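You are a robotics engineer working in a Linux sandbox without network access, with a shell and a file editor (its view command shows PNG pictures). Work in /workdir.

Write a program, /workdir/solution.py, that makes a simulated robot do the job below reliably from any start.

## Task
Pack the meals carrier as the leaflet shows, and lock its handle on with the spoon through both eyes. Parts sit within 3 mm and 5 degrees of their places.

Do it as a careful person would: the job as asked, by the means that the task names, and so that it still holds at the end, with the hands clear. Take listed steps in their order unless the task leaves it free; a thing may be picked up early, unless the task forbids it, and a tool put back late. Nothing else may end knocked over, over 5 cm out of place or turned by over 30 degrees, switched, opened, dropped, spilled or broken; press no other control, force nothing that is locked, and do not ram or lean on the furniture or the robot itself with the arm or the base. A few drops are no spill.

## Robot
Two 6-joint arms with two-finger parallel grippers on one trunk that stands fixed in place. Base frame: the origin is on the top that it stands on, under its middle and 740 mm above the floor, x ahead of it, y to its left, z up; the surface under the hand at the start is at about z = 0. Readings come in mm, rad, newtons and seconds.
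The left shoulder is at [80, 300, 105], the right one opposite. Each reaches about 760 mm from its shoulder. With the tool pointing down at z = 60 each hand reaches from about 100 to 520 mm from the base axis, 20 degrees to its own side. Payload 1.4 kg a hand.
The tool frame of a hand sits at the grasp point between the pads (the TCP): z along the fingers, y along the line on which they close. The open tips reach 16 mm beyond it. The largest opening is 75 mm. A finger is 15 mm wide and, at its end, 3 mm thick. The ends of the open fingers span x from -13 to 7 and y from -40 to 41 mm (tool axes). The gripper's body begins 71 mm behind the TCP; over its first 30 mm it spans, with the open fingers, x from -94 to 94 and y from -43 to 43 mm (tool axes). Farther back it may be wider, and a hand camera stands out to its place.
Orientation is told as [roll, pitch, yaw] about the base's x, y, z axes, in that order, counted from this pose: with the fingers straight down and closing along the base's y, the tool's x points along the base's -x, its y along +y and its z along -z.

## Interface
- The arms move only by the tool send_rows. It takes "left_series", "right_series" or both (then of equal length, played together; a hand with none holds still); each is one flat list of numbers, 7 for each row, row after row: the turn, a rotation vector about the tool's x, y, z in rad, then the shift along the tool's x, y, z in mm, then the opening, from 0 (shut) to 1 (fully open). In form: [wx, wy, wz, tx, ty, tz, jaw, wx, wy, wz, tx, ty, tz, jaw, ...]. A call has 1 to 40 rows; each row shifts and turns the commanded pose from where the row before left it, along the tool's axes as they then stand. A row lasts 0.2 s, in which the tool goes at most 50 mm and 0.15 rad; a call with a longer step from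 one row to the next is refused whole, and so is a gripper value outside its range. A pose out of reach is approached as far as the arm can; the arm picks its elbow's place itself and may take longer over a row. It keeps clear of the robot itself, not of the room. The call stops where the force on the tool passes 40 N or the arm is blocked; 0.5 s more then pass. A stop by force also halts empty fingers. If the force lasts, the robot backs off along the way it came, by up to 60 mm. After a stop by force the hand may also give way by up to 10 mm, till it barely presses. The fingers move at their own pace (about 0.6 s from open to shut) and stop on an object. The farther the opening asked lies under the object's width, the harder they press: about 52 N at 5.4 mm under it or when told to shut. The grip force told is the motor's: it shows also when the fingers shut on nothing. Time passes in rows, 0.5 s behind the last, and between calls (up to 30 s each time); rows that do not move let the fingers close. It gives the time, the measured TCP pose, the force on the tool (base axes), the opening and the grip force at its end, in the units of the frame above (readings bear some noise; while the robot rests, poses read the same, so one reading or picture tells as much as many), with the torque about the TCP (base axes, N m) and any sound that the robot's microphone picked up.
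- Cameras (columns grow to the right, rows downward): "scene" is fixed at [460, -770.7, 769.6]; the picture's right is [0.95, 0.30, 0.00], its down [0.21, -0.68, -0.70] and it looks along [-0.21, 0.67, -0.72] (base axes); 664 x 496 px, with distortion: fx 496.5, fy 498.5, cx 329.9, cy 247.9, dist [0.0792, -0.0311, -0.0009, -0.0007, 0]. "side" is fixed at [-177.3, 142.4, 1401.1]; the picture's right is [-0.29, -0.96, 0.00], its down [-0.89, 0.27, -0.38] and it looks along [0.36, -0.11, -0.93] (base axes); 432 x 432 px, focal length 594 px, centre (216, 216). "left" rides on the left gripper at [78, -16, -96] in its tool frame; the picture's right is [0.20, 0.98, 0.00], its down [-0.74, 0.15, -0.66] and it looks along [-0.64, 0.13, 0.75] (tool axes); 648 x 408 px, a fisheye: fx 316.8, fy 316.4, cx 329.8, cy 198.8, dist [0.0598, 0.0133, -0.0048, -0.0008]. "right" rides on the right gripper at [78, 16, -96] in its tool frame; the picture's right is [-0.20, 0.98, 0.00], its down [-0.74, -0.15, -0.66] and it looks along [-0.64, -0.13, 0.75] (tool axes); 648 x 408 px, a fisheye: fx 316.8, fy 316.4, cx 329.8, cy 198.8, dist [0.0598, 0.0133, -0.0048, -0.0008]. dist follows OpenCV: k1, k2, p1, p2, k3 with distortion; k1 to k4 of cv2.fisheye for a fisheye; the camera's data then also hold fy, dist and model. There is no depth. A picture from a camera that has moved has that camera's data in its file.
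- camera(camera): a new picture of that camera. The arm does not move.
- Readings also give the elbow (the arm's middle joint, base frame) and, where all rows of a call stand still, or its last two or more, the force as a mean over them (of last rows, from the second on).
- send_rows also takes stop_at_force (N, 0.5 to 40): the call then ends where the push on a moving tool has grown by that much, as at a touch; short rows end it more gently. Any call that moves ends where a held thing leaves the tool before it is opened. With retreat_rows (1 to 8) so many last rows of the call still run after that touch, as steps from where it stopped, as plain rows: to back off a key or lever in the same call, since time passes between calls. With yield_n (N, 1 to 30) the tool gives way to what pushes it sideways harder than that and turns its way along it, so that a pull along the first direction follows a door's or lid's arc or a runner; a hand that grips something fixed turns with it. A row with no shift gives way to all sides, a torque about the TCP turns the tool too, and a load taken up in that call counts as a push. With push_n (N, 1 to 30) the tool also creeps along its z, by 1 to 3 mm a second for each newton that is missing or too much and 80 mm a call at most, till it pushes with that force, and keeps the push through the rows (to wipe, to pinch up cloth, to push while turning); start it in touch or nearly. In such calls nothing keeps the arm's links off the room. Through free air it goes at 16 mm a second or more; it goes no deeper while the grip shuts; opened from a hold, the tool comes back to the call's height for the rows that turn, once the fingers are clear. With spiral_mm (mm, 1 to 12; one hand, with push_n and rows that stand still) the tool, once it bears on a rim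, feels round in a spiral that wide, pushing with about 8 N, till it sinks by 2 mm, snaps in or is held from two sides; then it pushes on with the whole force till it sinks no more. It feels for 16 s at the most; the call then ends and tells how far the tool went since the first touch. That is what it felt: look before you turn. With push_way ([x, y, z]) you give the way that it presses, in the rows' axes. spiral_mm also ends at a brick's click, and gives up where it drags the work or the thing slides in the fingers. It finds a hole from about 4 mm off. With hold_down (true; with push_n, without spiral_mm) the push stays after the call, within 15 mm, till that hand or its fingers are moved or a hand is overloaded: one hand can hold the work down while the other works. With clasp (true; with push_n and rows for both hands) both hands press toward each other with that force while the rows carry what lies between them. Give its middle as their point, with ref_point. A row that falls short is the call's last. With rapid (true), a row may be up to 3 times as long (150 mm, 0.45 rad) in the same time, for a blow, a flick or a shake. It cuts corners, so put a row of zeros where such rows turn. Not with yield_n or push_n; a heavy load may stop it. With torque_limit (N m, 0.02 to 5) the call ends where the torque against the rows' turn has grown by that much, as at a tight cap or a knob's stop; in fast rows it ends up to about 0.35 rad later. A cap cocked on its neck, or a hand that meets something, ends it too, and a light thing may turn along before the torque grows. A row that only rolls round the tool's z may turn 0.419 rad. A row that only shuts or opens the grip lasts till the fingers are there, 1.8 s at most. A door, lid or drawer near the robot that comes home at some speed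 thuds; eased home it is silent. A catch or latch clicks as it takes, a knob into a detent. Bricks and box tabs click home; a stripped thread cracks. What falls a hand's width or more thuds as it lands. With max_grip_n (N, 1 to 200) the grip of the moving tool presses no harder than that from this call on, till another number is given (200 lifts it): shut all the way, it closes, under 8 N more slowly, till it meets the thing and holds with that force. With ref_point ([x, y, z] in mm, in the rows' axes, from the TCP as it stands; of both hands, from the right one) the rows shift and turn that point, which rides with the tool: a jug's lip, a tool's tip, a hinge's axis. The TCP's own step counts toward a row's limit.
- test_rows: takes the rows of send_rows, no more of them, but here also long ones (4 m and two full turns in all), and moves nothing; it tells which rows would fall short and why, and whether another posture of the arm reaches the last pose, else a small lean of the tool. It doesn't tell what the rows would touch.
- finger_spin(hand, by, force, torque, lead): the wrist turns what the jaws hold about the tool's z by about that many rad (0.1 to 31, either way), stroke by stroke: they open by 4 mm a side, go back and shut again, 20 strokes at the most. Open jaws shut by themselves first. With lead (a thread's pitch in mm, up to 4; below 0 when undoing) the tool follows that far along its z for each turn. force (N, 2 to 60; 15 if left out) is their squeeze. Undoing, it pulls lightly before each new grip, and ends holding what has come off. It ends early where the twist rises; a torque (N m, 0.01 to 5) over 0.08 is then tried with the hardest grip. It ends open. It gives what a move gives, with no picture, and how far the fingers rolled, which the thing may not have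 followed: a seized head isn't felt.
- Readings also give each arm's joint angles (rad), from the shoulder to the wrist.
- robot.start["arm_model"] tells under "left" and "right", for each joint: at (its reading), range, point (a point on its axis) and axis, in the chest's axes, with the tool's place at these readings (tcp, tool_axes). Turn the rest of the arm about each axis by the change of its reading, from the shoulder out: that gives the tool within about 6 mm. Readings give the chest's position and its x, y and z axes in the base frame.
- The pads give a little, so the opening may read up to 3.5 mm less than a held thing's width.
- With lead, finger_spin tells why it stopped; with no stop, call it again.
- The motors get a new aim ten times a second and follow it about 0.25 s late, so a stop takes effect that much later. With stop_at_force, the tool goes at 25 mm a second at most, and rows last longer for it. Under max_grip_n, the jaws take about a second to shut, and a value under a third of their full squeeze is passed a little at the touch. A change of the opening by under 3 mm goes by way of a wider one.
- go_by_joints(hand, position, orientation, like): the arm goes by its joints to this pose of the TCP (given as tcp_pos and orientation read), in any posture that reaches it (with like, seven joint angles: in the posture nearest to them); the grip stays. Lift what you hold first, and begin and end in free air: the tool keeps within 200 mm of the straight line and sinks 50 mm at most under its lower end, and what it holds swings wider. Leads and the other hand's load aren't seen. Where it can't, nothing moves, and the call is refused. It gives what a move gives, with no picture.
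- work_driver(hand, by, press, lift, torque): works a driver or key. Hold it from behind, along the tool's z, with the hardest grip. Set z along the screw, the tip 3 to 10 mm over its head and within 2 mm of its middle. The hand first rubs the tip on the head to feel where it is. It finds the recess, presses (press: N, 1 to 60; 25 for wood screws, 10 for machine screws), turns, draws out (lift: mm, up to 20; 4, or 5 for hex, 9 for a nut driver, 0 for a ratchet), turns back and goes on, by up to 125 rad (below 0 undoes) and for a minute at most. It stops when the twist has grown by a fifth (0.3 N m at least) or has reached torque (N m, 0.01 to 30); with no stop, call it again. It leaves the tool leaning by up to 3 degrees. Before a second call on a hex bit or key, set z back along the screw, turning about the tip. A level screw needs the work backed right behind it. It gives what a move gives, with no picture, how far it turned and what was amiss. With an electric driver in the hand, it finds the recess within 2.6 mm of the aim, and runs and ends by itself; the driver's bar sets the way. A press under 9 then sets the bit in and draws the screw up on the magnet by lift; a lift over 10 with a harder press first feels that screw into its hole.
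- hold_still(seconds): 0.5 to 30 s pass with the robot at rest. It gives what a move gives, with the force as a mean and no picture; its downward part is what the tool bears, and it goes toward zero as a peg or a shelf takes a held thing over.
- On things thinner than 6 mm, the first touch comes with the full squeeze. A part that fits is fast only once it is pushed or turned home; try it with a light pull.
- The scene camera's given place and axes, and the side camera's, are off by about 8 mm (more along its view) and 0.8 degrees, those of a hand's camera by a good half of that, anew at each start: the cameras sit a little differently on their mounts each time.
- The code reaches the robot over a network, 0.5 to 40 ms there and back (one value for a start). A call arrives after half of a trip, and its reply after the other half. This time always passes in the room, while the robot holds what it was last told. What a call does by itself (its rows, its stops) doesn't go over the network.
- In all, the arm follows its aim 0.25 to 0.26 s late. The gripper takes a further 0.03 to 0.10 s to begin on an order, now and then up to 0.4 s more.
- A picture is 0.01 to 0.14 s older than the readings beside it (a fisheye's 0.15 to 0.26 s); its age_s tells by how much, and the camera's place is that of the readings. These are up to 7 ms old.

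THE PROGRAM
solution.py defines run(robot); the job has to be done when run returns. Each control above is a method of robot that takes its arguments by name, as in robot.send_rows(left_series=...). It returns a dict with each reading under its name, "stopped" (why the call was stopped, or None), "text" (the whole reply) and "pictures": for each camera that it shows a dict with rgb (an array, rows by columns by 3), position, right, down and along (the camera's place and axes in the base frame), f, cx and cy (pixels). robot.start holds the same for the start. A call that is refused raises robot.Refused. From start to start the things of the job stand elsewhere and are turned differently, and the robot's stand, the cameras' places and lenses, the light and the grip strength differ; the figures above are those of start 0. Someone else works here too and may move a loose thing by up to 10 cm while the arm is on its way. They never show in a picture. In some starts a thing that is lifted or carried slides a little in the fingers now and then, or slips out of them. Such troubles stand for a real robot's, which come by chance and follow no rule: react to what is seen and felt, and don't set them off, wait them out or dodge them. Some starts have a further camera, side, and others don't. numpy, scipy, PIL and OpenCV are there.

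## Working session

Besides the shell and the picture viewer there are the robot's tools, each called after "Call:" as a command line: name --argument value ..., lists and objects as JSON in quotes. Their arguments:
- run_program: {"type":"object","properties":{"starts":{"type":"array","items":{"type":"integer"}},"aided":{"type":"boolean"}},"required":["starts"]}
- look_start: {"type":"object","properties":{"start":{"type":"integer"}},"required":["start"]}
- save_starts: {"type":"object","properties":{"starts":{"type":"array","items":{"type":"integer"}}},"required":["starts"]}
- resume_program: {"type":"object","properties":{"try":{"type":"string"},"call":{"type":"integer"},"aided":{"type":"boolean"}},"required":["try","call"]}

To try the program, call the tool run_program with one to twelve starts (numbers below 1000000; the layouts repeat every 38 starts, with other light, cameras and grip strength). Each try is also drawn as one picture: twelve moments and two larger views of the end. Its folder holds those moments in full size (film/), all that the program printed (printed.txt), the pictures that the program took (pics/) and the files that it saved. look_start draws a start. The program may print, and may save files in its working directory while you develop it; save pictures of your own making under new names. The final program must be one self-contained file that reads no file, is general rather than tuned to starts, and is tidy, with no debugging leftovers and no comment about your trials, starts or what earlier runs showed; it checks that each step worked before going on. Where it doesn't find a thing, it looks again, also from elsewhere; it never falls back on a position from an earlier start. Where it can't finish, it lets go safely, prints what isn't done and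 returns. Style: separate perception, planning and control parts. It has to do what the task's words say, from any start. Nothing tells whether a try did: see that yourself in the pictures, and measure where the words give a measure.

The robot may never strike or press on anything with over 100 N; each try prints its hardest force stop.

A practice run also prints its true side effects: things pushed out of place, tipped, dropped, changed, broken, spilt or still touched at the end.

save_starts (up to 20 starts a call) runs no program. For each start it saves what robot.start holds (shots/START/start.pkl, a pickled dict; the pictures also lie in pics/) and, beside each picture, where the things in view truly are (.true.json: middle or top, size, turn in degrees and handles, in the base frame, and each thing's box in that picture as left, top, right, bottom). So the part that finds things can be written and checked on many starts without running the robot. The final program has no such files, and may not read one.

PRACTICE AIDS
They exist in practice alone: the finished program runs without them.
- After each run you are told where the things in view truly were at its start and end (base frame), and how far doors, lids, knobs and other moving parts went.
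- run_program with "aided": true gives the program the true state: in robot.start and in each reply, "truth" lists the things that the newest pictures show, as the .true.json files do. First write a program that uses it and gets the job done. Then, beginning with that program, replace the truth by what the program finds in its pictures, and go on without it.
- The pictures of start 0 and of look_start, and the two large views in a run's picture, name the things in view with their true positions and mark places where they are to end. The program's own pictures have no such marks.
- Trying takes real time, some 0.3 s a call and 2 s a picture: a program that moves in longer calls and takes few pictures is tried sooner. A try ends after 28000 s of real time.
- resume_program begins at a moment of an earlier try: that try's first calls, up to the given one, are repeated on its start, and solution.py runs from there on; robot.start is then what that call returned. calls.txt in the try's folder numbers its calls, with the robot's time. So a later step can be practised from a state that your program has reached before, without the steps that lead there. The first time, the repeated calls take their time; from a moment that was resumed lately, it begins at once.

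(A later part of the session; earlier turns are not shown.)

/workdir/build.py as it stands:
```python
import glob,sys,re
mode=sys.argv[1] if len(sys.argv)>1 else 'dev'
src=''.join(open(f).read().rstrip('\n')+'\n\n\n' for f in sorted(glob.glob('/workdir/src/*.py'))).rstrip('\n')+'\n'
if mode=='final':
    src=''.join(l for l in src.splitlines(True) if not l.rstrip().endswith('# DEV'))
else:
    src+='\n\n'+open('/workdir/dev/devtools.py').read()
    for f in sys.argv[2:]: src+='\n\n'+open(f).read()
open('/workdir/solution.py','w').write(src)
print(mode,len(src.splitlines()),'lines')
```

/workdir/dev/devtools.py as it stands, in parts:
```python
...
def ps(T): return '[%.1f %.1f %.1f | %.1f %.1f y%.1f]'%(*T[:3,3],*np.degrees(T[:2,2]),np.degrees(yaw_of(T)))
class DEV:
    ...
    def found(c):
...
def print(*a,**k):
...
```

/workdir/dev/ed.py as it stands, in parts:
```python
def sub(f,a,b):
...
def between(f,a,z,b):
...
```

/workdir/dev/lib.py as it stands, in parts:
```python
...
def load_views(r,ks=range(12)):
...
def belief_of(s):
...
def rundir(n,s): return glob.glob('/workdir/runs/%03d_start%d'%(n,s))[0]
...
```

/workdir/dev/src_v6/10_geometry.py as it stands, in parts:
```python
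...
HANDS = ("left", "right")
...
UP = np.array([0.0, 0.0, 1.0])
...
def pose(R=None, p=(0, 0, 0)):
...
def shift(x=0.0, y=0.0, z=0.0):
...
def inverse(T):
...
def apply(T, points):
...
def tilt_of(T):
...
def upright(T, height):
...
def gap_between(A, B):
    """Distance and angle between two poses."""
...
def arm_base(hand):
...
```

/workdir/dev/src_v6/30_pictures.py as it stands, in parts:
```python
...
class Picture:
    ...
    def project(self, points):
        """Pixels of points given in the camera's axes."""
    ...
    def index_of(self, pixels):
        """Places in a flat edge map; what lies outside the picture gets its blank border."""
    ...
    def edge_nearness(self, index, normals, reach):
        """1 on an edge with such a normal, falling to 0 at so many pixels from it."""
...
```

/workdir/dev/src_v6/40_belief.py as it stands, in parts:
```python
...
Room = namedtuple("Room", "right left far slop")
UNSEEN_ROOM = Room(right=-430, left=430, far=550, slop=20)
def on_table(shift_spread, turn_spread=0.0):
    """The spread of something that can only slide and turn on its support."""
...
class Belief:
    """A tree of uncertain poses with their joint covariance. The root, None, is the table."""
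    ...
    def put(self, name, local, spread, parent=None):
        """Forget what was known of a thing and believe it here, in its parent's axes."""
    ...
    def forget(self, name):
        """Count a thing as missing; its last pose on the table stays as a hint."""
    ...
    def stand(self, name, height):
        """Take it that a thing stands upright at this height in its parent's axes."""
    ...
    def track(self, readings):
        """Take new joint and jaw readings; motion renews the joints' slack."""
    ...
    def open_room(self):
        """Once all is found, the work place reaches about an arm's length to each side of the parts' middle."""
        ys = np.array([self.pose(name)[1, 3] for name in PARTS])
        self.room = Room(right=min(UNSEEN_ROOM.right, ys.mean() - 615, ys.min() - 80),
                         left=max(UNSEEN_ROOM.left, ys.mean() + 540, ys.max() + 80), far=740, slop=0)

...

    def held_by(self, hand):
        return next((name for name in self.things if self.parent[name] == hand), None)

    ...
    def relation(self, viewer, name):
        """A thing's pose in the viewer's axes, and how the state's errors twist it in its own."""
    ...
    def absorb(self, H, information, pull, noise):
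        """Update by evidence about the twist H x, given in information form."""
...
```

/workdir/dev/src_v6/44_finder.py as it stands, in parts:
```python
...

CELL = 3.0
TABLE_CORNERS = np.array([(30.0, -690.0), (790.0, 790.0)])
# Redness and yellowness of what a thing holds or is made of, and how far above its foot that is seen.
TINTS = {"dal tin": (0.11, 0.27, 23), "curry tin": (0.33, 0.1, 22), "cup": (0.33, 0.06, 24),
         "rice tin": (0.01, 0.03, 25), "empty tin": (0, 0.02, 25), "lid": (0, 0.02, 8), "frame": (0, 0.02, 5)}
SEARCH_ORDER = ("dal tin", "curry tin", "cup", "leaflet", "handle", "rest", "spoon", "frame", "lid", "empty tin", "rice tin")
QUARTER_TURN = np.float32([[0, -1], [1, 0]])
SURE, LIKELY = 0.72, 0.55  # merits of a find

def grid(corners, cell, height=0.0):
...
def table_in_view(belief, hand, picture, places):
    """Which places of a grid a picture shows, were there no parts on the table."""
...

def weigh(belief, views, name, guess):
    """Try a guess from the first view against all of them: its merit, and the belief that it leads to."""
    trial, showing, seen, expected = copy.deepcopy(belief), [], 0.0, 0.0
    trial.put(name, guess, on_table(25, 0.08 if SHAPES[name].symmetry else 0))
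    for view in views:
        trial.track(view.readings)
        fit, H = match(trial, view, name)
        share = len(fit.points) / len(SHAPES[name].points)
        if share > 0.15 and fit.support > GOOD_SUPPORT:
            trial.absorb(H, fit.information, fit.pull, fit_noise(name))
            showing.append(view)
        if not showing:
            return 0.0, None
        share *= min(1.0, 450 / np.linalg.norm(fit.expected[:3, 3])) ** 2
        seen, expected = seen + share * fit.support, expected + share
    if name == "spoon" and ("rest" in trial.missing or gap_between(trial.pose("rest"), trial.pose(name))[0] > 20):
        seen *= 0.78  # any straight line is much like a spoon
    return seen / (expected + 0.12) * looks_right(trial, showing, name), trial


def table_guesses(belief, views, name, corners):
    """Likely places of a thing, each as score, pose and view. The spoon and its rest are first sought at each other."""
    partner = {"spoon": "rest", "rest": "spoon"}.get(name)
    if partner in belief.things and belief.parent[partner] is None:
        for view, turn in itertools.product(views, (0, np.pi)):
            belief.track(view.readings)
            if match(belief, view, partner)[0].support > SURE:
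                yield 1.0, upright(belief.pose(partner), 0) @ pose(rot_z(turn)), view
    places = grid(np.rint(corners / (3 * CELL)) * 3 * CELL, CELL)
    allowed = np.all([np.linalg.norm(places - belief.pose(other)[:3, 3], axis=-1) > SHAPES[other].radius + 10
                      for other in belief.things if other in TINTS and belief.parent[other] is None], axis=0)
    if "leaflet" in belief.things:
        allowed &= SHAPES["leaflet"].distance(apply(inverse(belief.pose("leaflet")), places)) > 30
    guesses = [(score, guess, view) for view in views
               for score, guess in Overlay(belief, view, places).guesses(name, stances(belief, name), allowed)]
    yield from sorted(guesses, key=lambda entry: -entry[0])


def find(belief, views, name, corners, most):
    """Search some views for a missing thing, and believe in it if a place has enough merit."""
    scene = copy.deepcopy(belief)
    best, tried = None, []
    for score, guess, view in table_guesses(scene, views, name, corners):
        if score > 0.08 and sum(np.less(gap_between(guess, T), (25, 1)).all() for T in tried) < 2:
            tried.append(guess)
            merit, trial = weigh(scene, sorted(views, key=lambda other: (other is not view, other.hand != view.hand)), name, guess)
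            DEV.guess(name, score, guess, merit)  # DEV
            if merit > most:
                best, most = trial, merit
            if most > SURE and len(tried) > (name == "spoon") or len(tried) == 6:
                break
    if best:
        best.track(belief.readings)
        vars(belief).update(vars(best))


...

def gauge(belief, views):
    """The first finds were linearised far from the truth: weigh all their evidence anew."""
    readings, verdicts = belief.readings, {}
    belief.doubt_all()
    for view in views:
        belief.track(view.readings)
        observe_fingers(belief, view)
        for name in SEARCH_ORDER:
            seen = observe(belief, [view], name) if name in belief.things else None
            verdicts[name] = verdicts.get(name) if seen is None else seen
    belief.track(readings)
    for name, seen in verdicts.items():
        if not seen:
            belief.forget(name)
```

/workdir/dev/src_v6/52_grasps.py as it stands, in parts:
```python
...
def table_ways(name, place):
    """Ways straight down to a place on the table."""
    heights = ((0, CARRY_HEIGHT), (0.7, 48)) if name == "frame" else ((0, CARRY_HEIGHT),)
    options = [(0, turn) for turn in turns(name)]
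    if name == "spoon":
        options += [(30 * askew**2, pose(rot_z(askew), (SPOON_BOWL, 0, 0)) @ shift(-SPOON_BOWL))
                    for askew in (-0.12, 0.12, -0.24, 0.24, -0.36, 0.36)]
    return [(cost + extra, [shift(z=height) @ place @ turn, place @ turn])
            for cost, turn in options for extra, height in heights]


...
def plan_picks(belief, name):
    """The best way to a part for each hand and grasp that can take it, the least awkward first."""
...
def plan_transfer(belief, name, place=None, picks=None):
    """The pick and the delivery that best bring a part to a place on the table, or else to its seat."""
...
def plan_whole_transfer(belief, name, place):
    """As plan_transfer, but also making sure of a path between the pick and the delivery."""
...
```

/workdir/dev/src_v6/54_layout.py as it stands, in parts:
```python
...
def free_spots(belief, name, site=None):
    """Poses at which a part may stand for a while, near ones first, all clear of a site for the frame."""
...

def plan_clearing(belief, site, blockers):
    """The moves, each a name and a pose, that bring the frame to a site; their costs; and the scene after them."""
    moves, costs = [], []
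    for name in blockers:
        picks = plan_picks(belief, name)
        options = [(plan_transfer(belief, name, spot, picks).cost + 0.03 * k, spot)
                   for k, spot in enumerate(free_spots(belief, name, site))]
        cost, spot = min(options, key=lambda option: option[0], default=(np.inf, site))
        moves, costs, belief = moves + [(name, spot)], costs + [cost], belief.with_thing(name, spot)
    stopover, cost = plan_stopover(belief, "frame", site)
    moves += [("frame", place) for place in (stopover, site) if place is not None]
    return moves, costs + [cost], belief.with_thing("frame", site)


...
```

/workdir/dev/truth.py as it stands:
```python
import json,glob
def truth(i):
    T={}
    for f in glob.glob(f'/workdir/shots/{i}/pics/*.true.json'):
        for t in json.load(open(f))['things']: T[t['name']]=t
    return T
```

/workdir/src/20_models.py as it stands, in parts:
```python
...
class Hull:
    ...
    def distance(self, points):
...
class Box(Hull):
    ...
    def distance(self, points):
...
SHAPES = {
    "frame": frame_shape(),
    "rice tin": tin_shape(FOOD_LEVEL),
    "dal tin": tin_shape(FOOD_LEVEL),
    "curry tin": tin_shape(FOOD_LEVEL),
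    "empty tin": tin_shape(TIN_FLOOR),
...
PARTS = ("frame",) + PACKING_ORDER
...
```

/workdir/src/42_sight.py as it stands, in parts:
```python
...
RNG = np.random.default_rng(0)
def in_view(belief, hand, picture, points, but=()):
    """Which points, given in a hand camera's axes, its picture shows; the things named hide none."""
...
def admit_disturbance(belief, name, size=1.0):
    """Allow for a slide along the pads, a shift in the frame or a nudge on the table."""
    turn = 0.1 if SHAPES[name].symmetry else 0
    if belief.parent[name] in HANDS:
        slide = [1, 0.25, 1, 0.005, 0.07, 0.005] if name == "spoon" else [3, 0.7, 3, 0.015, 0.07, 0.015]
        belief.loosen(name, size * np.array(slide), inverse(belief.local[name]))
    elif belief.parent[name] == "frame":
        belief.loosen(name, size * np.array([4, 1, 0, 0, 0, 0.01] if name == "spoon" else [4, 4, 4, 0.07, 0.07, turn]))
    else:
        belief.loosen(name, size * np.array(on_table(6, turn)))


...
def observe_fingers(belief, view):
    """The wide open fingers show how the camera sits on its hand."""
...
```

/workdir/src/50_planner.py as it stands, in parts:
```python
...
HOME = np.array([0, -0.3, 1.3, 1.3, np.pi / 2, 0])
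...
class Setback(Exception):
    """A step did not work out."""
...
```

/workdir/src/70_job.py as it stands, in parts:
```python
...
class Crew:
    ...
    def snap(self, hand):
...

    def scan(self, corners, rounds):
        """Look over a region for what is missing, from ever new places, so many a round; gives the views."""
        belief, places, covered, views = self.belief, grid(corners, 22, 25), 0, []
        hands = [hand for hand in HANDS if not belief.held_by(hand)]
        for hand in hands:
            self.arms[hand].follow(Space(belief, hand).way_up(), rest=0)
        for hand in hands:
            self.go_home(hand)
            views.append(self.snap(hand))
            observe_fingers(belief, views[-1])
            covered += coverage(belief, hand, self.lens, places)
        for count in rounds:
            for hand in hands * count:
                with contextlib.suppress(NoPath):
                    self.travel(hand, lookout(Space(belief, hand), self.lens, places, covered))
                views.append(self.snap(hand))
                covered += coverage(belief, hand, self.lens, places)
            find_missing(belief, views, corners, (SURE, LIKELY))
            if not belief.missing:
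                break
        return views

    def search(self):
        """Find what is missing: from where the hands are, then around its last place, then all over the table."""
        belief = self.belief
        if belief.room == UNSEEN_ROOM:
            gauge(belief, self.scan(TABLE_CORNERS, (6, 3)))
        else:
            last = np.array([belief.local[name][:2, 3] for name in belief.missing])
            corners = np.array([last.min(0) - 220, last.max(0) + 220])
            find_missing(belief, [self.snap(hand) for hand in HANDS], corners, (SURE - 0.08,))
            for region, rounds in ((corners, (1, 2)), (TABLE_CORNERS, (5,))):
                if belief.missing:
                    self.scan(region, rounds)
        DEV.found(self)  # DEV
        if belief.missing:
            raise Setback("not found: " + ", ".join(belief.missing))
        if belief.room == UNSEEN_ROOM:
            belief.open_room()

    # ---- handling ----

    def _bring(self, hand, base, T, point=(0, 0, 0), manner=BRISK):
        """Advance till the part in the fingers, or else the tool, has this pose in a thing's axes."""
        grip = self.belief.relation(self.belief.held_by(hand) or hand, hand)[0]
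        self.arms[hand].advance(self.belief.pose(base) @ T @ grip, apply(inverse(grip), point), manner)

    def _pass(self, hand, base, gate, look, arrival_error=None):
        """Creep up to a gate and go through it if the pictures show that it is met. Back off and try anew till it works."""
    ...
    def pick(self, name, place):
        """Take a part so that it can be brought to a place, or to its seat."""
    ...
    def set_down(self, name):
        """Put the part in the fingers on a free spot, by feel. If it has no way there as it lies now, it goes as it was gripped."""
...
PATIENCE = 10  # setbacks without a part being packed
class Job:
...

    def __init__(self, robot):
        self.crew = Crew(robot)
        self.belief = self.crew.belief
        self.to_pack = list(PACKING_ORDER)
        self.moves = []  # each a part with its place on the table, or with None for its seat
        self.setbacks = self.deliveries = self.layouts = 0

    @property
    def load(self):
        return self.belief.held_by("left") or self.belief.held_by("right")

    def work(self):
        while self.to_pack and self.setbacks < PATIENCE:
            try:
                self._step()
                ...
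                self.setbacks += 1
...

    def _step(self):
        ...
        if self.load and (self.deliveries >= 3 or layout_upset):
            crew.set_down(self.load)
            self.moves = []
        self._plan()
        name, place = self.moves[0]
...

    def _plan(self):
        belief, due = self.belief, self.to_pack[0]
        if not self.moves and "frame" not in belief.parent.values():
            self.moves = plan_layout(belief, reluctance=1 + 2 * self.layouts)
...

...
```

View /workdir/dev/b.png

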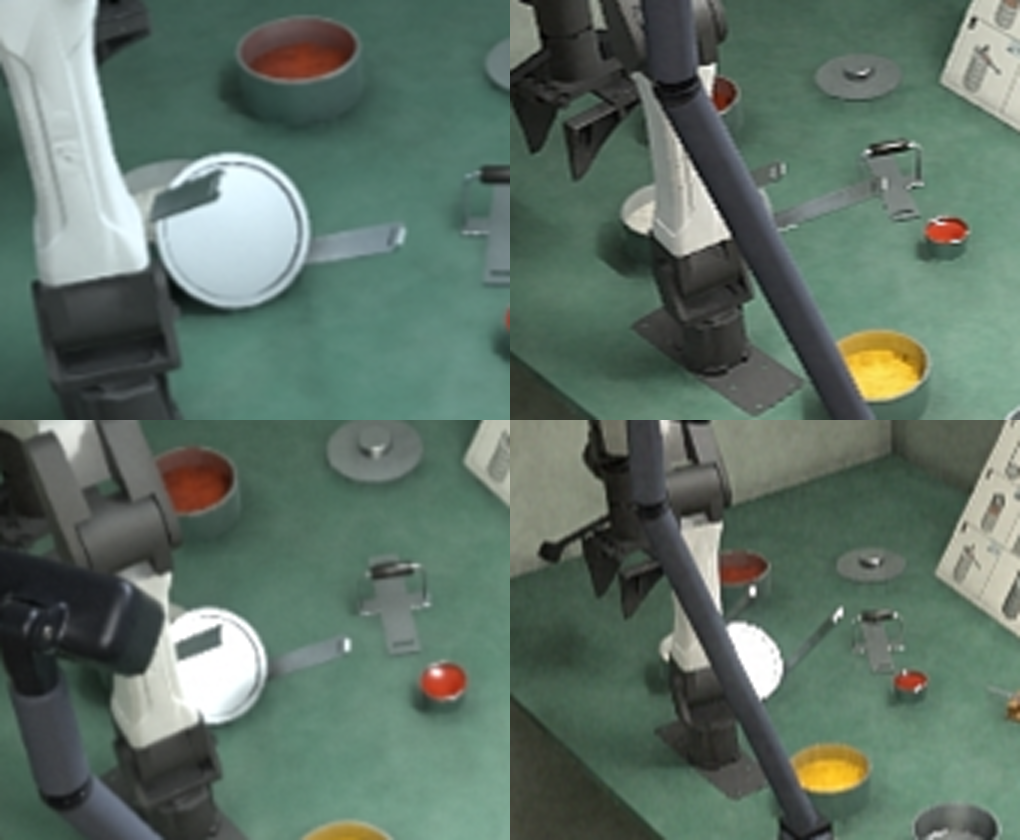

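```bash
cd /workdir; export OMP_NUM_THREADS=1 OPENBLAS_NUM_THREADS=1; cat > dev/t.py <<'E'
exec(open('/workdir/dev/ed.py').read())
f='src/44_finder.py'
sub(f,'def weigh(belief, views, name, guess):','def weigh(belief, views, name, guess, spread):')
sub(f,'trial.put(name, guess, on_table(25, 0.08 if SHAPES[name].symmetry else 0))','trial.put(name, guess, spread)')
between(f,'def find(belief','def gauge','''def edge_score(cameras, edges, middles, turns, reach):
    """For many poses at once, how much better a shape's edges meet those of some pictures than crosswise ones do."""
    R, score = turns.as_matrix().transpose(0, 2, 1), 0
    points, tangents = edges[:, :3] @ R + middles[:, None], edges[:, 3:] @ R
    for picture, to_camera in cameras:
        pixels = picture.project(apply(to_camera, points))
        along, index = picture.project(apply(to_camera, points + tangents)) - pixels, picture.index_of(pixels)
        score += picture.edge_nearness(index, along @ QUARTER_TURN, reach) - 0.6 * picture.edge_nearness(index, along, reach)
    return score.mean(1) / len(cameras)


def breed_pose(cameras, name, place, taken):
    """The best score and pose, at any tilt, that a thing has on a tile of the table, by breeding random poses."""
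    shape, count = SHAPES[name], 6000
    middle = shape.points.mean(0)
    edges = np.c_[shape.points - middle, shape.tangents][np.linspace(0, len(shape.points) - 1, 40).astype(int)]
    turns = Rotation.from_euler("ZYZ", RNG.uniform(0, 1, (count, 3)) * (2 * np.pi, 1.65, 2 * np.pi))
    heights = RNG.exponential(10, count) - (turns.as_matrix()[:, 2] @ edges[:, :3].T).min(1)
    middles = np.c_[place[:2] + TILE * RNG.uniform(-0.5, 0.5, (count, 2)), heights]
    size, brood = np.linalg.norm(edges[:, :3], axis=1).mean(), 1
    for parents, reach in ((120, 14), (60, 11), (40, 9), (25, 7), (15, 6), (10, 5), (6, 4), (4, 4), (1, 3)):
        score = edge_score(cameras, edges, middles, turns, reach) * (cdist(middles, taken).min(1) > 40)
        best = score.reshape(-1, brood).argmax(1) + np.arange(0, len(score), brood)
        best, brood = best[np.argsort(-score[best])[:parents]], 20 + 400 // parents
        winner = score[best[0]], pose(turns[best[0]].as_matrix(), middles[best[0]]) @ pose(p=-middle)
        change = 0.6 * reach * RNG.normal(size=(parents * brood, 6)) * np.tile(np.linspace(0, 1, brood) ** 0.5, parents)[:, None]
        spins = np.outer(RNG.uniform(0, 2 * np.pi, len(change)) * (RNG.random(len(change)) < 0.3), UP)
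        spins[::brood] = 0
        middles = middles[best.repeat(brood)] + change[:, :3]
        turns = turns[best.repeat(brood)] * Rotation.from_rotvec(change[:, 3:] / size) * Rotation.from_rotvec(spins)
    return winner


def askew_guesses(belief, views, name, corners):
    """Likely poses of a thing that leans or lies, each as score, pose and view."""
    tiles, cameras, clearness, guesses = grid(corners + TILE / 2, TILE, 40), [], [], []
    for view in views:
        belief.track(view.readings)
        cameras.append((view.picture, inverse(belief.pose(view.hand + " camera"))))
        distances = np.linalg.norm(apply(cameras[-1][1], tiles), axis=-1)
        clearness.append((table_in_view(belief, view.hand, view.picture, tiles) / distances).ravel())
    taken = [arm_base(hand) for hand in HANDS] + [apply(belief.pose(other), SHAPES[other].points.mean(0)) for other in belief.things]
    for place, clear in zip(tiles.reshape(-1, 3), np.transpose(clearness)):
        best = [k for k in np.argsort(-clear)[:4] if clear[k] > 1 / 750]
        if len(best) > 1:
            score, guess = breed_pose([cameras[k] for k in best], name, place, taken)
            guesses.append((score * len(best) / (len(best) + 1), guess, views[best[0]]))
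    return sorted(guesses, key=lambda entry: -entry[0])


def find(belief, views, name, corners, most, askew):
    """Search some views for a missing thing, and believe in it if a place has enough merit."""
    scene, best, tried = copy.deepcopy(belief), None, []
    turn = 0.08 if SHAPES[name].symmetry else 0
    guesses, spread = (askew_guesses, (6, 6, 6, 0.08, 0.08, turn)) if askew else (table_guesses, on_table(25, turn))
    for score, guess, view in guesses(scene, views, name, corners):
        if score > 0.08 and sum(np.less(gap_between(guess, T), (25, 1)).all() for T in tried) < 2:
            tried.append(guess)
            order = sorted(views, key=lambda other: (other is not view, other.hand != view.hand))
            merit, trial = weigh(scene, order, name, guess, spread)
            DEV.guess(name, score, guess, merit)  # DEV
            if merit > most:
                best, most = trial, merit
            if most > SURE and len(tried) > (name == "spoon") or len(tried) == 6:
                break
    if best:
        best.track(belief.readings)
        vars(belief).update(vars(best))


def find_missing(belief, views, corners, merits, askew=False):
    """Sure finds come first: they gauge the arms, and no look-alike can take their places."""
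    for merit, name in itertools.product(merits, SEARCH_ORDER):
        if name in belief.missing and (name in PARTS or not askew):
            find(belief, views, name, corners, merit, askew)


''')
sub(f,'CELL = 3.0\n','CELL, TILE = 3.0, 110.0\n')
E
python dev/t.py; grep -n "FOUND\|!!\|ERRAND" runs/023_start132/trace.txt | sed -n '8,22p' | cut -c1-330; cat > dev/t.py <<'E'
exec(open('/workdir/dev/lib.py').read())
r=rundir(23,132);n=len(glob.glob(r+'/s*.pkl'))
for k in range(70,min(n,125)):
    s=pickle.load(open(r+'/s%03d.pkl'%k,'rb'));print(k,int(s['t']),end='; ')
print({k:(t['centre'],t.get('tilt'),t['yaw']) for k,t in s['truth'].items() if 'spoon' in k or 'empty' in k})
E
python dev/t.py
```

```text
361: 355 ERRAND curry tin seat
445: 421 ERRAND empty tin [360.0 -275.6 0.0 | 0.0 0.0 y0.0]
466: 449 !! REPLY t=449.1 stopped in row 2 (right hand): the held thing left the tool; the commanded pose is now the measured one {'stopped in row 2 (right hand)': 'the held thing left the tool; the commanded pose is now the measured one'}
467: 449 !! Setback: the right arm stopped: stopped in row 2 (right hand): the held thing left the tool; the commanded pose is now the measured one
470: 452 FOUND frame(392,208,62)~3 rice (392,208,-7)~3 dal t(393,208,92)~4 curry(394,207,42)~3 empty(361,-386,0)~3 cup(395,-141,0)~1 lid(440,379,0)~4 handl(424,53,44)~1 spoon(487,-215,-90)~2 rest(487,-212,89)~1 leafl(635,-1,-88)~1 missing []
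471: 452 ERRAND empty tin [360.0 -260.6 0.0 | 0.0 0.0 y0.0]
529: 499 ERRAND empty tin seat
554: 529 !! REPLY t=529.4 stopped in row 9 (left hand): the held thing left the tool; the commanded pose is now the measured one {'stopped in row 9 (left hand)': 'the held thing left the tool; the commanded pose is now the measured one'}
555: 529 !! Setback: the left arm stopped: stopped in row 9 (left hand): the held thing left the tool; the commanded pose is now the measured one
589: 644 FOUND frame(392,208,62)~3 rice (392,208,-7)~3 dal t(393,208,92)~4 curry(394,207,42)~3 cup(395,-141,0)~11 lid(440,379,0)~4 handl(424,53,44)~1 spoon(487,-215,-90)~12 rest(487,-212,89)~0 leafl(635,-1,-88)~1 missing ['empty tin']
590: 644 !! Setback: not found: empty tin
626: 777 FOUND frame(392,208,62)~3 rice (392,208,-7)~3 dal t(393,208,92)~4 curry(393,207,42)~3 cup(395,-141,0)~11 lid(440,379,0)~4 handl(424,53,44)~1 spoon(487,-215,-90)~12 rest(487,-212,89)~0 leafl(635,-1,-88)~1 missing ['empty tin']
627: 777 !! Setback: not found: empty tin
661: 914 FOUND frame(392,208,62)~3 rice (392,208,-7)~3 dal t(393,208,92)~4 curry(393,207,42)~3 cup(395,-141,0)~11 lid(440,379,0)~4 handl(424,53,44)~1 spoon(487,-215,-90)~12 rest(487,-212,89)~0 leafl(635,-1,-88)~1 missing ['empty tin']
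662: 914 !! Setback: not found: empty tin
70 432; 71 436; 72 440; 73 451; 74 451; 75 457; 76 461; 77 465; 78 474; 79 476; 80 476; 81 487; 82 487; 83 488; 84 488; 85 498; 86 498; 87 509; 88 513; 89 516; 90 526; 91 531; 92 531; 93 538; 94 538; 95 543; 96 547; 97 551; 98 555; 99 560; 100 564; 101 571; 102 574; 103 579; 104 585; 105 591; 106 600; 107 606; 108 612; 109 622; 110 630; 111 639; 112 644; 113 644; 114 644; 115 652; 116 657; 117 662; 118 666; 119 673; 120 677; 121 682; 122 687; 123 693; 124 698; {'empty tin': ([495.0, -114.0, 36.0], 17, -49.0), 'locking spoon': ([499.0, -213.0, 16.0], 9, -111.0), 'spoon rest': ([487.0, -213.0, 12.0], 0, -91.0)}
```

```bash
cd /workdir; export OMP_NUM_THREADS=1 OPENBLAS_NUM_THREADS=1; cat > dev/askewtest.py <<'E'
exec(open('/workdir/dev/lib.py').read())
def show(b,names):
    for n in names: print(n,ps(b.pose(n)) if n in b.things else None, apply(b.pose(n),(0,0,110 if n=='frame' else 24)) if n in b.things else '')
if sys.argv[1]=='132':
    r=rundir(23,132);V,S=load_views(r,range(93,101));b=belief_of(S[-1])
    last=np.array([b.local['empty tin'][:2,3]]);print(last);c=np.array([last.min(0)-220,last.max(0)+220])
    b.forget('spoon')
    t=time.time();find_missing(b,V,c,(SURE,));print('upright',time.time()-t,b.missing);find_missing(b,V,c,(0.62,),True);print(time.time()-t);show(b,['empty tin','spoon'])
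else:
    r=rundir(20,107);V,S=load_views(r,range(18));b=Belief(V[0].readings)
    for v in V[:2]: b.track(v.readings);observe_fingers(b,v)
    b.track(V[-1].readings);DEV.quiet=True
    find_missing(b,V,TABLE_CORNERS,(SURE,LIKELY));gauge(b,V);print(b.missing);DEV.quiet=False
    t=time.time();find_missing(b,V,TABLE_CORNERS,(0.62,),True);print(time.time()-t);show(b,PARTS)
pickle.dump(dict(b.__dict__,room=tuple(b.room)),open('dev/askew%s.pkl'%sys.argv[1],'wb'))
E
(python dev/askewtest.py 132 > dev/o1 2>&1 &  python dev/askewtest.py 107 > dev/o2 2>&1; wait); cat dev/o1 dev/o2
```

```text
[[436.93 -47.6 ]]
  guess spoon s0.24 (474,36) m0.29
  guess spoon s0.24 (510,-186) m0.00
  guess spoon s0.24 (498,51) m0.00
  guess spoon s0.24 (468,24) m0.27
  guess spoon s0.23 (399,87) m0.27
  guess spoon s0.23 (474,-159) m0.31
  guess empty tin s0.32 (501,-111) m0.00
  guess empty tin s0.20 (468,-108) m0.00
  guess empty tin s0.15 (507,-96) m0.00
  guess empty tin s0.15 (423,33) m0.00
  guess empty tin s0.14 (402,42) m0.00
  guess empty tin s0.13 (411,72) m0.00
upright 2.877401828765869 ['empty tin', 'spoon']
  guess spoon s0.53 (514,75) m0.54
  guess spoon s0.48 (510,48) m0.46
  guess spoon s0.42 (617,-226) m0.00
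  guess spoon s0.32 (448,-167) m0.00
  guess spoon s0.31 (526,-86) m0.00
  guess spoon s0.30 (382,152) m0.00
  guess empty tin s0.48 (493,-120) m0.73 t0.90 f0.98/39
12.65949559211731
empty tin [494.9 -122.2 13.5 | 0.4 16.8 y-105.5] [ 495.1  -115.18   36.48]
spoon None 
['frame', 'rice tin']
  guess frame s0.34 (178,431) m0.75 t0.98 f-0.42/69
  guess rice tin s0.48 (171,447) m0.00 t0.00
  guess rice tin s0.47 (349,-624) m0.00 t0.00 f-0.66/18
  guess rice tin s0.47 (709,-138) m0.00 t0.00 f-1.08/8
  guess rice tin s0.45 (174,446) m0.00 t0.92
  guess rice tin s0.43 (523,-585) m0.00 t0.00 f-0.59/10
  guess rice tin s0.43 (718,-552) m0.00 t0.00 f-1.25/39
60.41238069534302
frame [177.5 428.7 44.3 | 3.6 -44.8 y-17.7] [184.45 342.58 112.4 ]
rice tin None 
dal tin [124.3 134.8 0.0 | 0.0 0.0 y0.0] [124.27 134.85  24.  ]
curry tin [311.3 641.2 0.0 | 0.0 0.0 y0.0] [311.31 641.21  24.  ]
empty tin [170.4 -58.6 0.0 | 0.0 0.0 y0.0] [170.4  -58.57  24.  ]
cup [345.7 257.4 0.0 | 0.0 0.0 y0.0] [345.66 257.38  24.  ]
lid [519.2 581.7 0.0 | 0.0 0.0 y0.0] [519.23 581.69  24.  ]
handle [387.6 388.7 0.0 | 0.0 0.0 y60.1] [387.6  388.73  24.  ]
spoon [456.8 86.2 0.0 | 0.0 0.0 y-66.6] [456.84  86.22  24.  ]
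```

```bash
cd /workdir; export OMP_NUM_THREADS=1 OPENBLAS_NUM_THREADS=1; cat > dev/t.py <<'E'
exec(open('/workdir/dev/ed.py').read())
f='src/44_finder.py'
sub(f,'''def table_guesses(''','''def vacant(belief, places, margin):
    """Which places are off the leaflet, and by this margin outside the round things that have been found."""
    free = np.ones(places.shape[:-1], bool)
    for name in belief.things:
        local = apply(inverse(belief.pose(name)), places)
        if name == "leaflet":
            free &= SHAPES[name].distance(local) > 30
        elif name in TINTS and belief.parent[name] is None:
            free &= np.linalg.norm(local[..., :2], axis=-1) > SHAPES[name].radius + margin
    return free


def table_guesses(''')
between(f,'    allowed = np.all([np.linalg.norm(places','    guesses = [(score, guess, view) for view in views','    allowed = vacant(belief, places, 10)\n')
sub(f,'def breed_pose(cameras, name, place, taken):','def breed_pose(belief, cameras, name, place):')
sub(f,'(cdist(middles, taken).min(1) > 40)','vacant(belief, middles, -15)')
sub(f,'''    shape, count = SHAPES[name], 6000
''','''    shape, count, most_tilt = SHAPES[name], 6000, 0.4 if name == "spoon" else 1.65
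''')
sub(f,'(2 * np.pi, 1.65, 2 * np.pi)','(2 * np.pi, most_tilt, 2 * np.pi)')
between(f,'    taken = [arm_base','    for place, clear in','')
sub(f,'breed_pose([cameras[k] for k in best], name, place, taken)','breed_pose(belief, [cameras[k] for k in best], name, place)')
E
python dev/t.py; (python dev/askewtest.py 132 > dev/o1 2>&1 &  python dev/askewtest.py 107 > dev/o2 2>&1; wait); tail -n +13 dev/o1; head -10 dev/o2;  cat > dev/t.py <<'E'
exec(open('/workdir/dev/lib.py').read())
r=rundir(23,132);V,S=load_views(r,range(93,101));b=belief_of(S[-1]);ims=[]
for k,v in enumerate(V):
    b.track(v.readings);P=apply(inverse(b.pose(v.hand+' camera')),[[499,-213,16.]])
    d=np.linalg.norm(P);c=v.picture.project(P)[0];w=int(317*300/d);print(int(d),in_view(b,v.hand,v.picture,P,['rest','spoon'])[0])
    ims.append(cv2.resize(cv2.getRectSubPix(v.picture.rgb,(w,w),tuple(np.clip(c,0,(647,407)))),(300,300)))
cv2.imwrite('dev/a.png',np.vstack([np.hstack(ims[i:i+4]) for i in (0,4)])[...,::-1])
E
python dev/t.py
```

```text
  guess empty tin s0.13 (411,72) m0.00
upright 3.0221760272979736 ['empty tin', 'spoon']
  guess spoon s0.43 (500,82) m0.58
  guess spoon s0.39 (504,43) m0.48
  guess spoon s0.30 (443,-196) m0.00
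  guess spoon s0.30 (336,128) m0.00
  guess spoon s0.30 (441,-172) m0.00
  guess spoon s0.28 (453,-172) m0.00
  guess empty tin s0.47 (494,-120) m0.73 t0.90 f0.67/38
13.6022207736969
empty tin [495.0 -122.2 13.5 | 0.4 16.8 y-162.5] [ 495.19 -115.22   36.43]
spoon None 
['frame', 'rice tin']
  guess frame s0.34 (178,431) m0.75 t0.98 f-0.42/69
  guess rice tin s0.47 (349,-624) m0.00 t0.00 f-0.66/18
  guess rice tin s0.47 (709,-138) m0.00 t0.00 f-1.08/8
  guess rice tin s0.43 (418,67) m0.00 t0.00 f-2.43/10
  guess rice tin s0.43 (523,-585) m0.00 t0.00 f-0.53/11
  guess rice tin s0.43 (718,-552) m0.00 t0.00 f-1.23/39
  guess rice tin s0.43 (435,-582) m0.00 t0.00 f-1.18/4
60.80188775062561
frame [177.5 428.7 44.3 | 3.6 -44.8 y-17.7] [184.45 342.58 112.4 ]
672 False
453 False
521 True
344 True
555 True
266 True
451 True
408 True
```

View /workdir/dev/a.png

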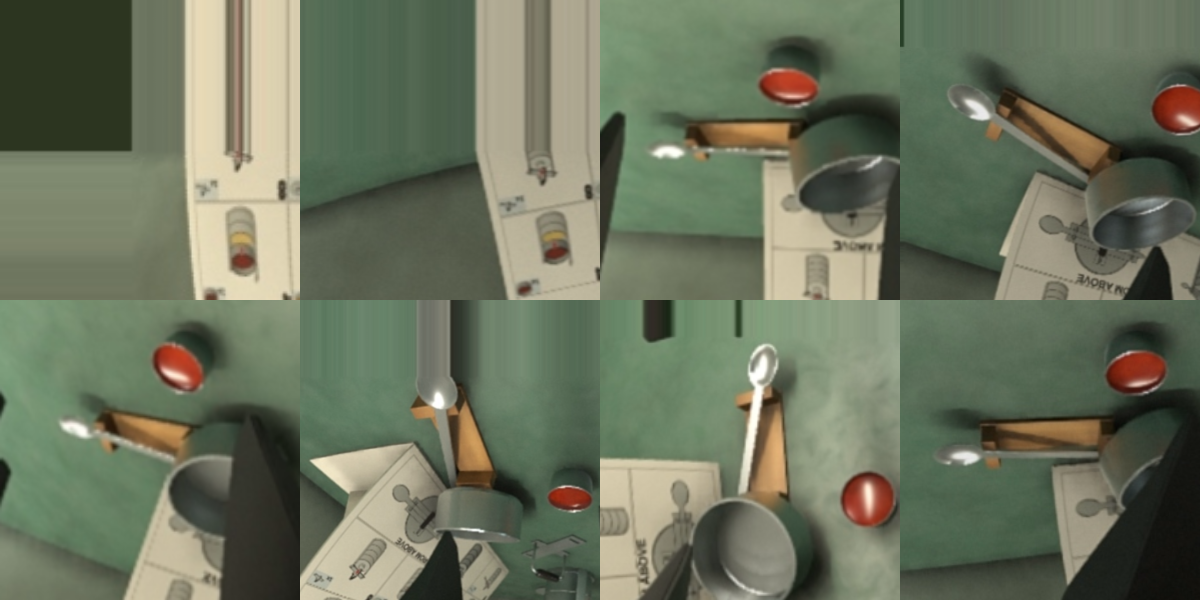

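```bash
cd /workdir; export OMP_NUM_THREADS=1 OPENBLAS_NUM_THREADS=1; cat > dev/t.py <<'E'
exec(open('/workdir/dev/lib.py').read())
r=rundir(23,132);V,S=load_views(r,range(93,101));b=belief_of(S[-1]);b.forget('spoon')
cams=[]
for v in V: b.track(v.readings);cams.append((v.picture,inverse(b.pose(v.hand+' camera'))))
print(ps(b.pose('leaflet')),SHAPES['leaflet'].distance(apply(inverse(b.pose('leaflet')),(495,-223,16))))
for i in range(4):
    s,T=breed_pose(b,[cams[k] for k in (5,3,7,6)],'spoon',np.array([492,-212,40.]));print(s,ps(T))
b.forget('leaflet')
for i in range(4):
    s,T=breed_pose(b,[cams[k] for k in (5,3,7,6)],'spoon',np.array([492,-212,40.]));print(s,ps(T),weigh(b,[V[k] for k in (5,3,7,6,4,2)],'spoon',T,(6,6,6,.08,.08,.08))[0])
E
python dev/t.py
```

```text
[635.7 -1.4 0.0 | 0.0 0.0 y-89.0] 48.690533765586736
0.4654583 [507.0 -213.3 -3.1 | -13.9 10.4 y-108.8]
0.43937498 [499.7 -213.4 -7.0 | 5.9 7.6 y-111.8]
0.4755833 [500.7 -214.8 -3.8 | -2.8 11.7 y-112.5]
0.485375 [500.2 -214.7 -5.1 | 0.8 10.9 y-112.6]
0.41029167 [517.7 -220.6 2.5 | -36.7 23.3 y-112.8] 0.4993692835524131
0.48695832 [503.0 -217.9 -4.3 | -7.2 11.6 y-110.5] 0.665909220758789
0.45754164 [502.6 -215.4 -2.9 | -6.7 10.1 y-109.9] 0.6642966178907759
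0.445125 [506.5 -218.9 -13.8 | -4.0 14.2 y-112.7] 0.6658169539894252
```

```bash
cd /workdir; export OMP_NUM_THREADS=1 OPENBLAS_NUM_THREADS=1; cat > dev/t.py <<'E'
exec(open('/workdir/dev/lib.py').read())
r=rundir(23,132);V,S=load_views(r,range(93,101));b=belief_of(S[-1]);b.forget('spoon')
_b=breed_pose
def breed_pose(b,c,n,p):
    o=_b(b,c,n,p);print(p,[[v.picture for v in V].index(x[0]) for x in c],'%.2f'%o[0],ps(o[1]));return o
askew_guesses(b,V,'spoon',np.array([[217,-267.6],[657,-50]]))
E
python dev/t.py
```

```text
[ 272.  -212.6   40. ] [7, 5, 2, 6] 0.17 [313.0 -157.4 81.3 | 15.3 -24.4 y134.9]
[ 272.  -102.6   40. ] [7, 3, 2, 5] 0.19 [328.8 -145.2 67.5 | 9.1 -17.9 y-54.9]
[ 382.  -212.6   40. ] [5, 3, 7, 6] 0.33 [460.4 -207.3 -2.5 | 1.3 6.7 y-84.2]
[ 382.  -102.6   40. ] [3, 5, 7, 6] 0.30 [440.7 -157.8 -7.4 | 27.8 -2.1 y103.1]
[ 492.  -212.6   40. ] [5, 3, 7, 6] 0.48 [502.4 -216.4 -5.7 | -3.5 11.3 y-111.7]
[ 492.  -102.6   40. ] [5, 3, 6, 2] 0.35 [502.7 -53.6 9.8 | 33.4 2.7 y91.4]
[ 602.  -212.6   40. ] [5, 3] 0.34 [613.8 -235.9 50.8 | 11.4 -7.0 y-56.3]
```

```bash
cd /workdir; export OMP_NUM_THREADS=1 OPENBLAS_NUM_THREADS=1; cat > dev/t.py <<'E'
exec(open('/workdir/dev/ed.py').read())
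f='src/44_finder.py'
sub(f,'SURE, LIKELY = 0.72, 0.55','SURE, FAIR, LIKELY = 0.72, 0.62, 0.55')
sub(f,'''        best.track(belief.readings)
        vars(belief).update(vars(best))
''','''        best.track(belief.readings)
        vars(belief).update(vars(best))
        if askew:
            settle(belief, name)


def settle(belief, name):
    """What was sought at any tilt may stand upright after all, and the spoon at least lies on its flat side."""
    T, H = belief.relation(None, name)
    if name == "spoon":
        roll = np.array([0, 0, 0, 1e6, 0, 0])
        belief.absorb(H, np.diag(roll), -T[2, 1] * roll, 0)
    elif name not in belief.askew:
        belief.stand(name, 0)
''')
f='src/40_belief.py'
sub(f,'''    def held_by(self''','''    @property
    def askew(self):
        """The parts, but for the spoon, that lean, lie or stand on something else."""
        return [name for name in PARTS[:-1] if self.parent.get(name, name) is None
                and (tilt_of(self.local[name]) > 0.09 or self.local[name][2, 3] > 6)]

    def held_by(self''')
sub(f,'for name in PARTS])\n        self.room','for name in PARTS if name in self.things])\n        self.room')
sub(f,'Once all is found, the work','Once the parts are found, the work')
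sub(f,"about an arm's length to each side of the parts' middle","about an arm's length to each side of their middle")
f='src/42_sight.py'
sub(f,'''    elif belief.parent[name] == "frame":
        belief.loosen''','''    elif belief.parent[name] == "frame" or name in belief.askew:
        belief.loosen''')
f='src/52_grasps.py'
sub(f,'[shift(z=height) @ place @ turn, place @ turn]','[place @ shift(z=height) @ turn, place @ turn]')
sub(f,'Ways straight down to a place on the table.',"Ways to a place on the table, down along the part's axis.")
f='src/54_layout.py'
between(f,'def plan_clearing','        moves, costs, belief = moves','''def plan_aside(belief, name, site):
    """The least cost of taking a part away from a site, and the free spot to which it then goes."""
    picks = plan_picks(belief, name)
    options = [(plan_transfer(belief, name, spot, picks).cost + 0.03 * k, spot)
               for k, spot in enumerate(free_spots(belief, name, site))]
    return min(options, key=lambda option: option[0], default=(np.inf, site))


def plan_clearing(belief, site, blockers):
    """The moves, each a name and a pose, that bring the frame to a site; their costs; and the scene after them."""
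    moves, costs = [], []
    for name in blockers:
        cost, spot = plan_aside(belief, name, site)
''')
f='src/70_job.py'
sub(f,'def scan(self, corners, rounds):','def scan(self, corners, rounds, merits):')
sub(f,'find_missing(belief, views, corners, (SURE, LIKELY))','find_missing(belief, views, corners, merits)')
between(f,'    def search(self):','    # ---- handling','''    def search(self):
        """Find what is missing: from where the hands are, then around its last place, then all over the table."""
        belief = self.belief
        if belief.room == UNSEEN_ROOM:
            views = self.scan(TABLE_CORNERS, (6, 3), (SURE, LIKELY))
            gauge(belief, views)
            find_missing(belief, views, TABLE_CORNERS, (FAIR,), askew=True)
        else:
            regions = [(TABLE_CORNERS, (5,))]
            last = np.array([belief.local[name][:2, 3] for name in belief.missing if name in belief.local])
            if len(last):
                regions.insert(0, (np.array([last.min(0) - 220, last.max(0) + 220]), (1, 2)))
            find_missing(belief, [self.snap(hand) for hand in HANDS], regions[0][0], (SURE - 0.08,))
            for corners, rounds in regions:
                if belief.missing:
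                    views = self.scan(corners, rounds, (SURE,))
                    find_missing(belief, views, corners, (FAIR,), askew=True)
                    find_missing(belief, views, corners, (LIKELY,))
        DEV.found(self)  # DEV
        if belief.missing and not belief.askew:  # what lies askew may cover the rest
            raise Setback("not found: " + ", ".join(belief.missing))
        if belief.room == UNSEEN_ROOM:
            belief.open_room()

''')
sub(f,'''        if belief.missing:
            self.moves = self.moves[:1] if self.load else []
            crew.search()
        if belief.parent[due] == "frame":''','''        if self.load and self.setbacks > PATIENCE // 2:
            self._unload()
        if belief.missing and not belief.askew:
            self.moves = self.moves[:1] if self.load else []
            crew.search()
        if belief.parent.get(due) == "frame":''')
sub(f,'''            crew.set_down(self.load)
            self.moves = []
        self._plan()''','''            self._unload()
        self._plan()''')
sub(f,'''    def _plan(self):
        belief, due = self.belief, self.to_pack[0]
''','''    def _unload(self):
        self.crew.set_down(self.load)
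        self.moves = []

    def _plan(self):
        belief, due = self.belief, self.to_pack[0]
        if not self.moves and belief.askew:
            name = max(belief.askew, key=lambda name: belief.pose(name)[2, 3])
            self.moves = [(name, plan_aside(belief, name, upright(belief.pose(name), 0))[1])]
''')
E
python dev/t.py; cat > dev/t.py <<'E'
exec(open('/workdir/dev/lib.py').read())
for s in ('107','132'):
    B=pickle.load(open('dev/askew%s.pkl'%s,'rb'));b=Belief({h:(HOME,75.) for h in HANDS});b.__dict__.update(B,room=Room(*B['room']));b.open_room();b.tried=[]
    n=b.askew[0];t=time.time();P=plan_picks(b,n);print(b.askew,[(p.hand[0],p.grasp.width,round(p.cost,1)) for p in P])
    c,spot=plan_aside(b,n,upright(b.pose(n),0));print(c,ps(spot),time.time()-t)
    if c<99:
        T=plan_whole_transfer(b,n,spot);print(T.pick.hand,T.pick.grasp.width,ps(T.pick.way[-1]@T.pick.grasp.grip),time.time()-t)
E
python dev/t.py
```

```text
['frame'] [('r', 3, np.float64(0.0)), ('r', 3, np.float64(0.0)), ('r', 3, np.float64(0.1)), ('r', 20, np.float64(1.4)), ('r', 20, np.float64(1.4)), ('r', 20, np.float64(1.4)), ('r', 20, np.float64(1.4)), ('r', 20, np.float64(1.4)), ('r', 3, np.float64(1.6)), ('r', 20, np.float64(1.7)), ('r', 20, np.float64(1.7)), ('r', 20, np.float64(1.7)), ('r', 20, np.float64(2.3)), ('r', 20, np.float64(2.3)), ('l', 20, np.float64(4.0)), ('l', 20, np.float64(4.0)), ('l', 20, np.float64(7.2))]
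2.0758673101374323 [285.0 80.0 0.0 | 0.0 0.0 y-47.7] 0.8741703033447266
right 3 [237.8 250.3 141.1 | 11.5 54.8 y-168.9] 1.1727943420410156
['empty tin'] [('r', 3, np.float64(0.4)), ('r', 3, np.float64(0.4)), ('r', 3, np.float64(0.8)), ('r', 3, np.float64(0.8)), ('l', 3, np.float64(0.9)), ('l', 3, np.float64(1.0)), ('l', 3, np.float64(1.0)), ('l', 3, np.float64(1.1)), ('l', 3, np.float64(1.1)), ('r', 3, np.float64(1.2)), ('r', 3, np.float64(1.3)), ('r', 3, np.float64(1.3)), ('r', 3, np.float64(1.3)), ('l', 3, np.float64(1.5)), ('l', 3, np.float64(1.5)), ('l', 3, np.float64(1.5))]
0.3575489060276137 [360.0 -264.6 0.0 | 0.0 0.0 y-162.5] 0.6363987922668457
right 3 [505.7 -157.0 71.2 | 31.6 -3.5 y-151.8] 0.883934736251831
```

```bash
cd /workdir; python build.py dev; df -h /workdir | tail -1; du -sh runs
```

```text
dev 2502 lines
/dev/vda        252G  6.7G   75G   9% /
4.9G	runs
```

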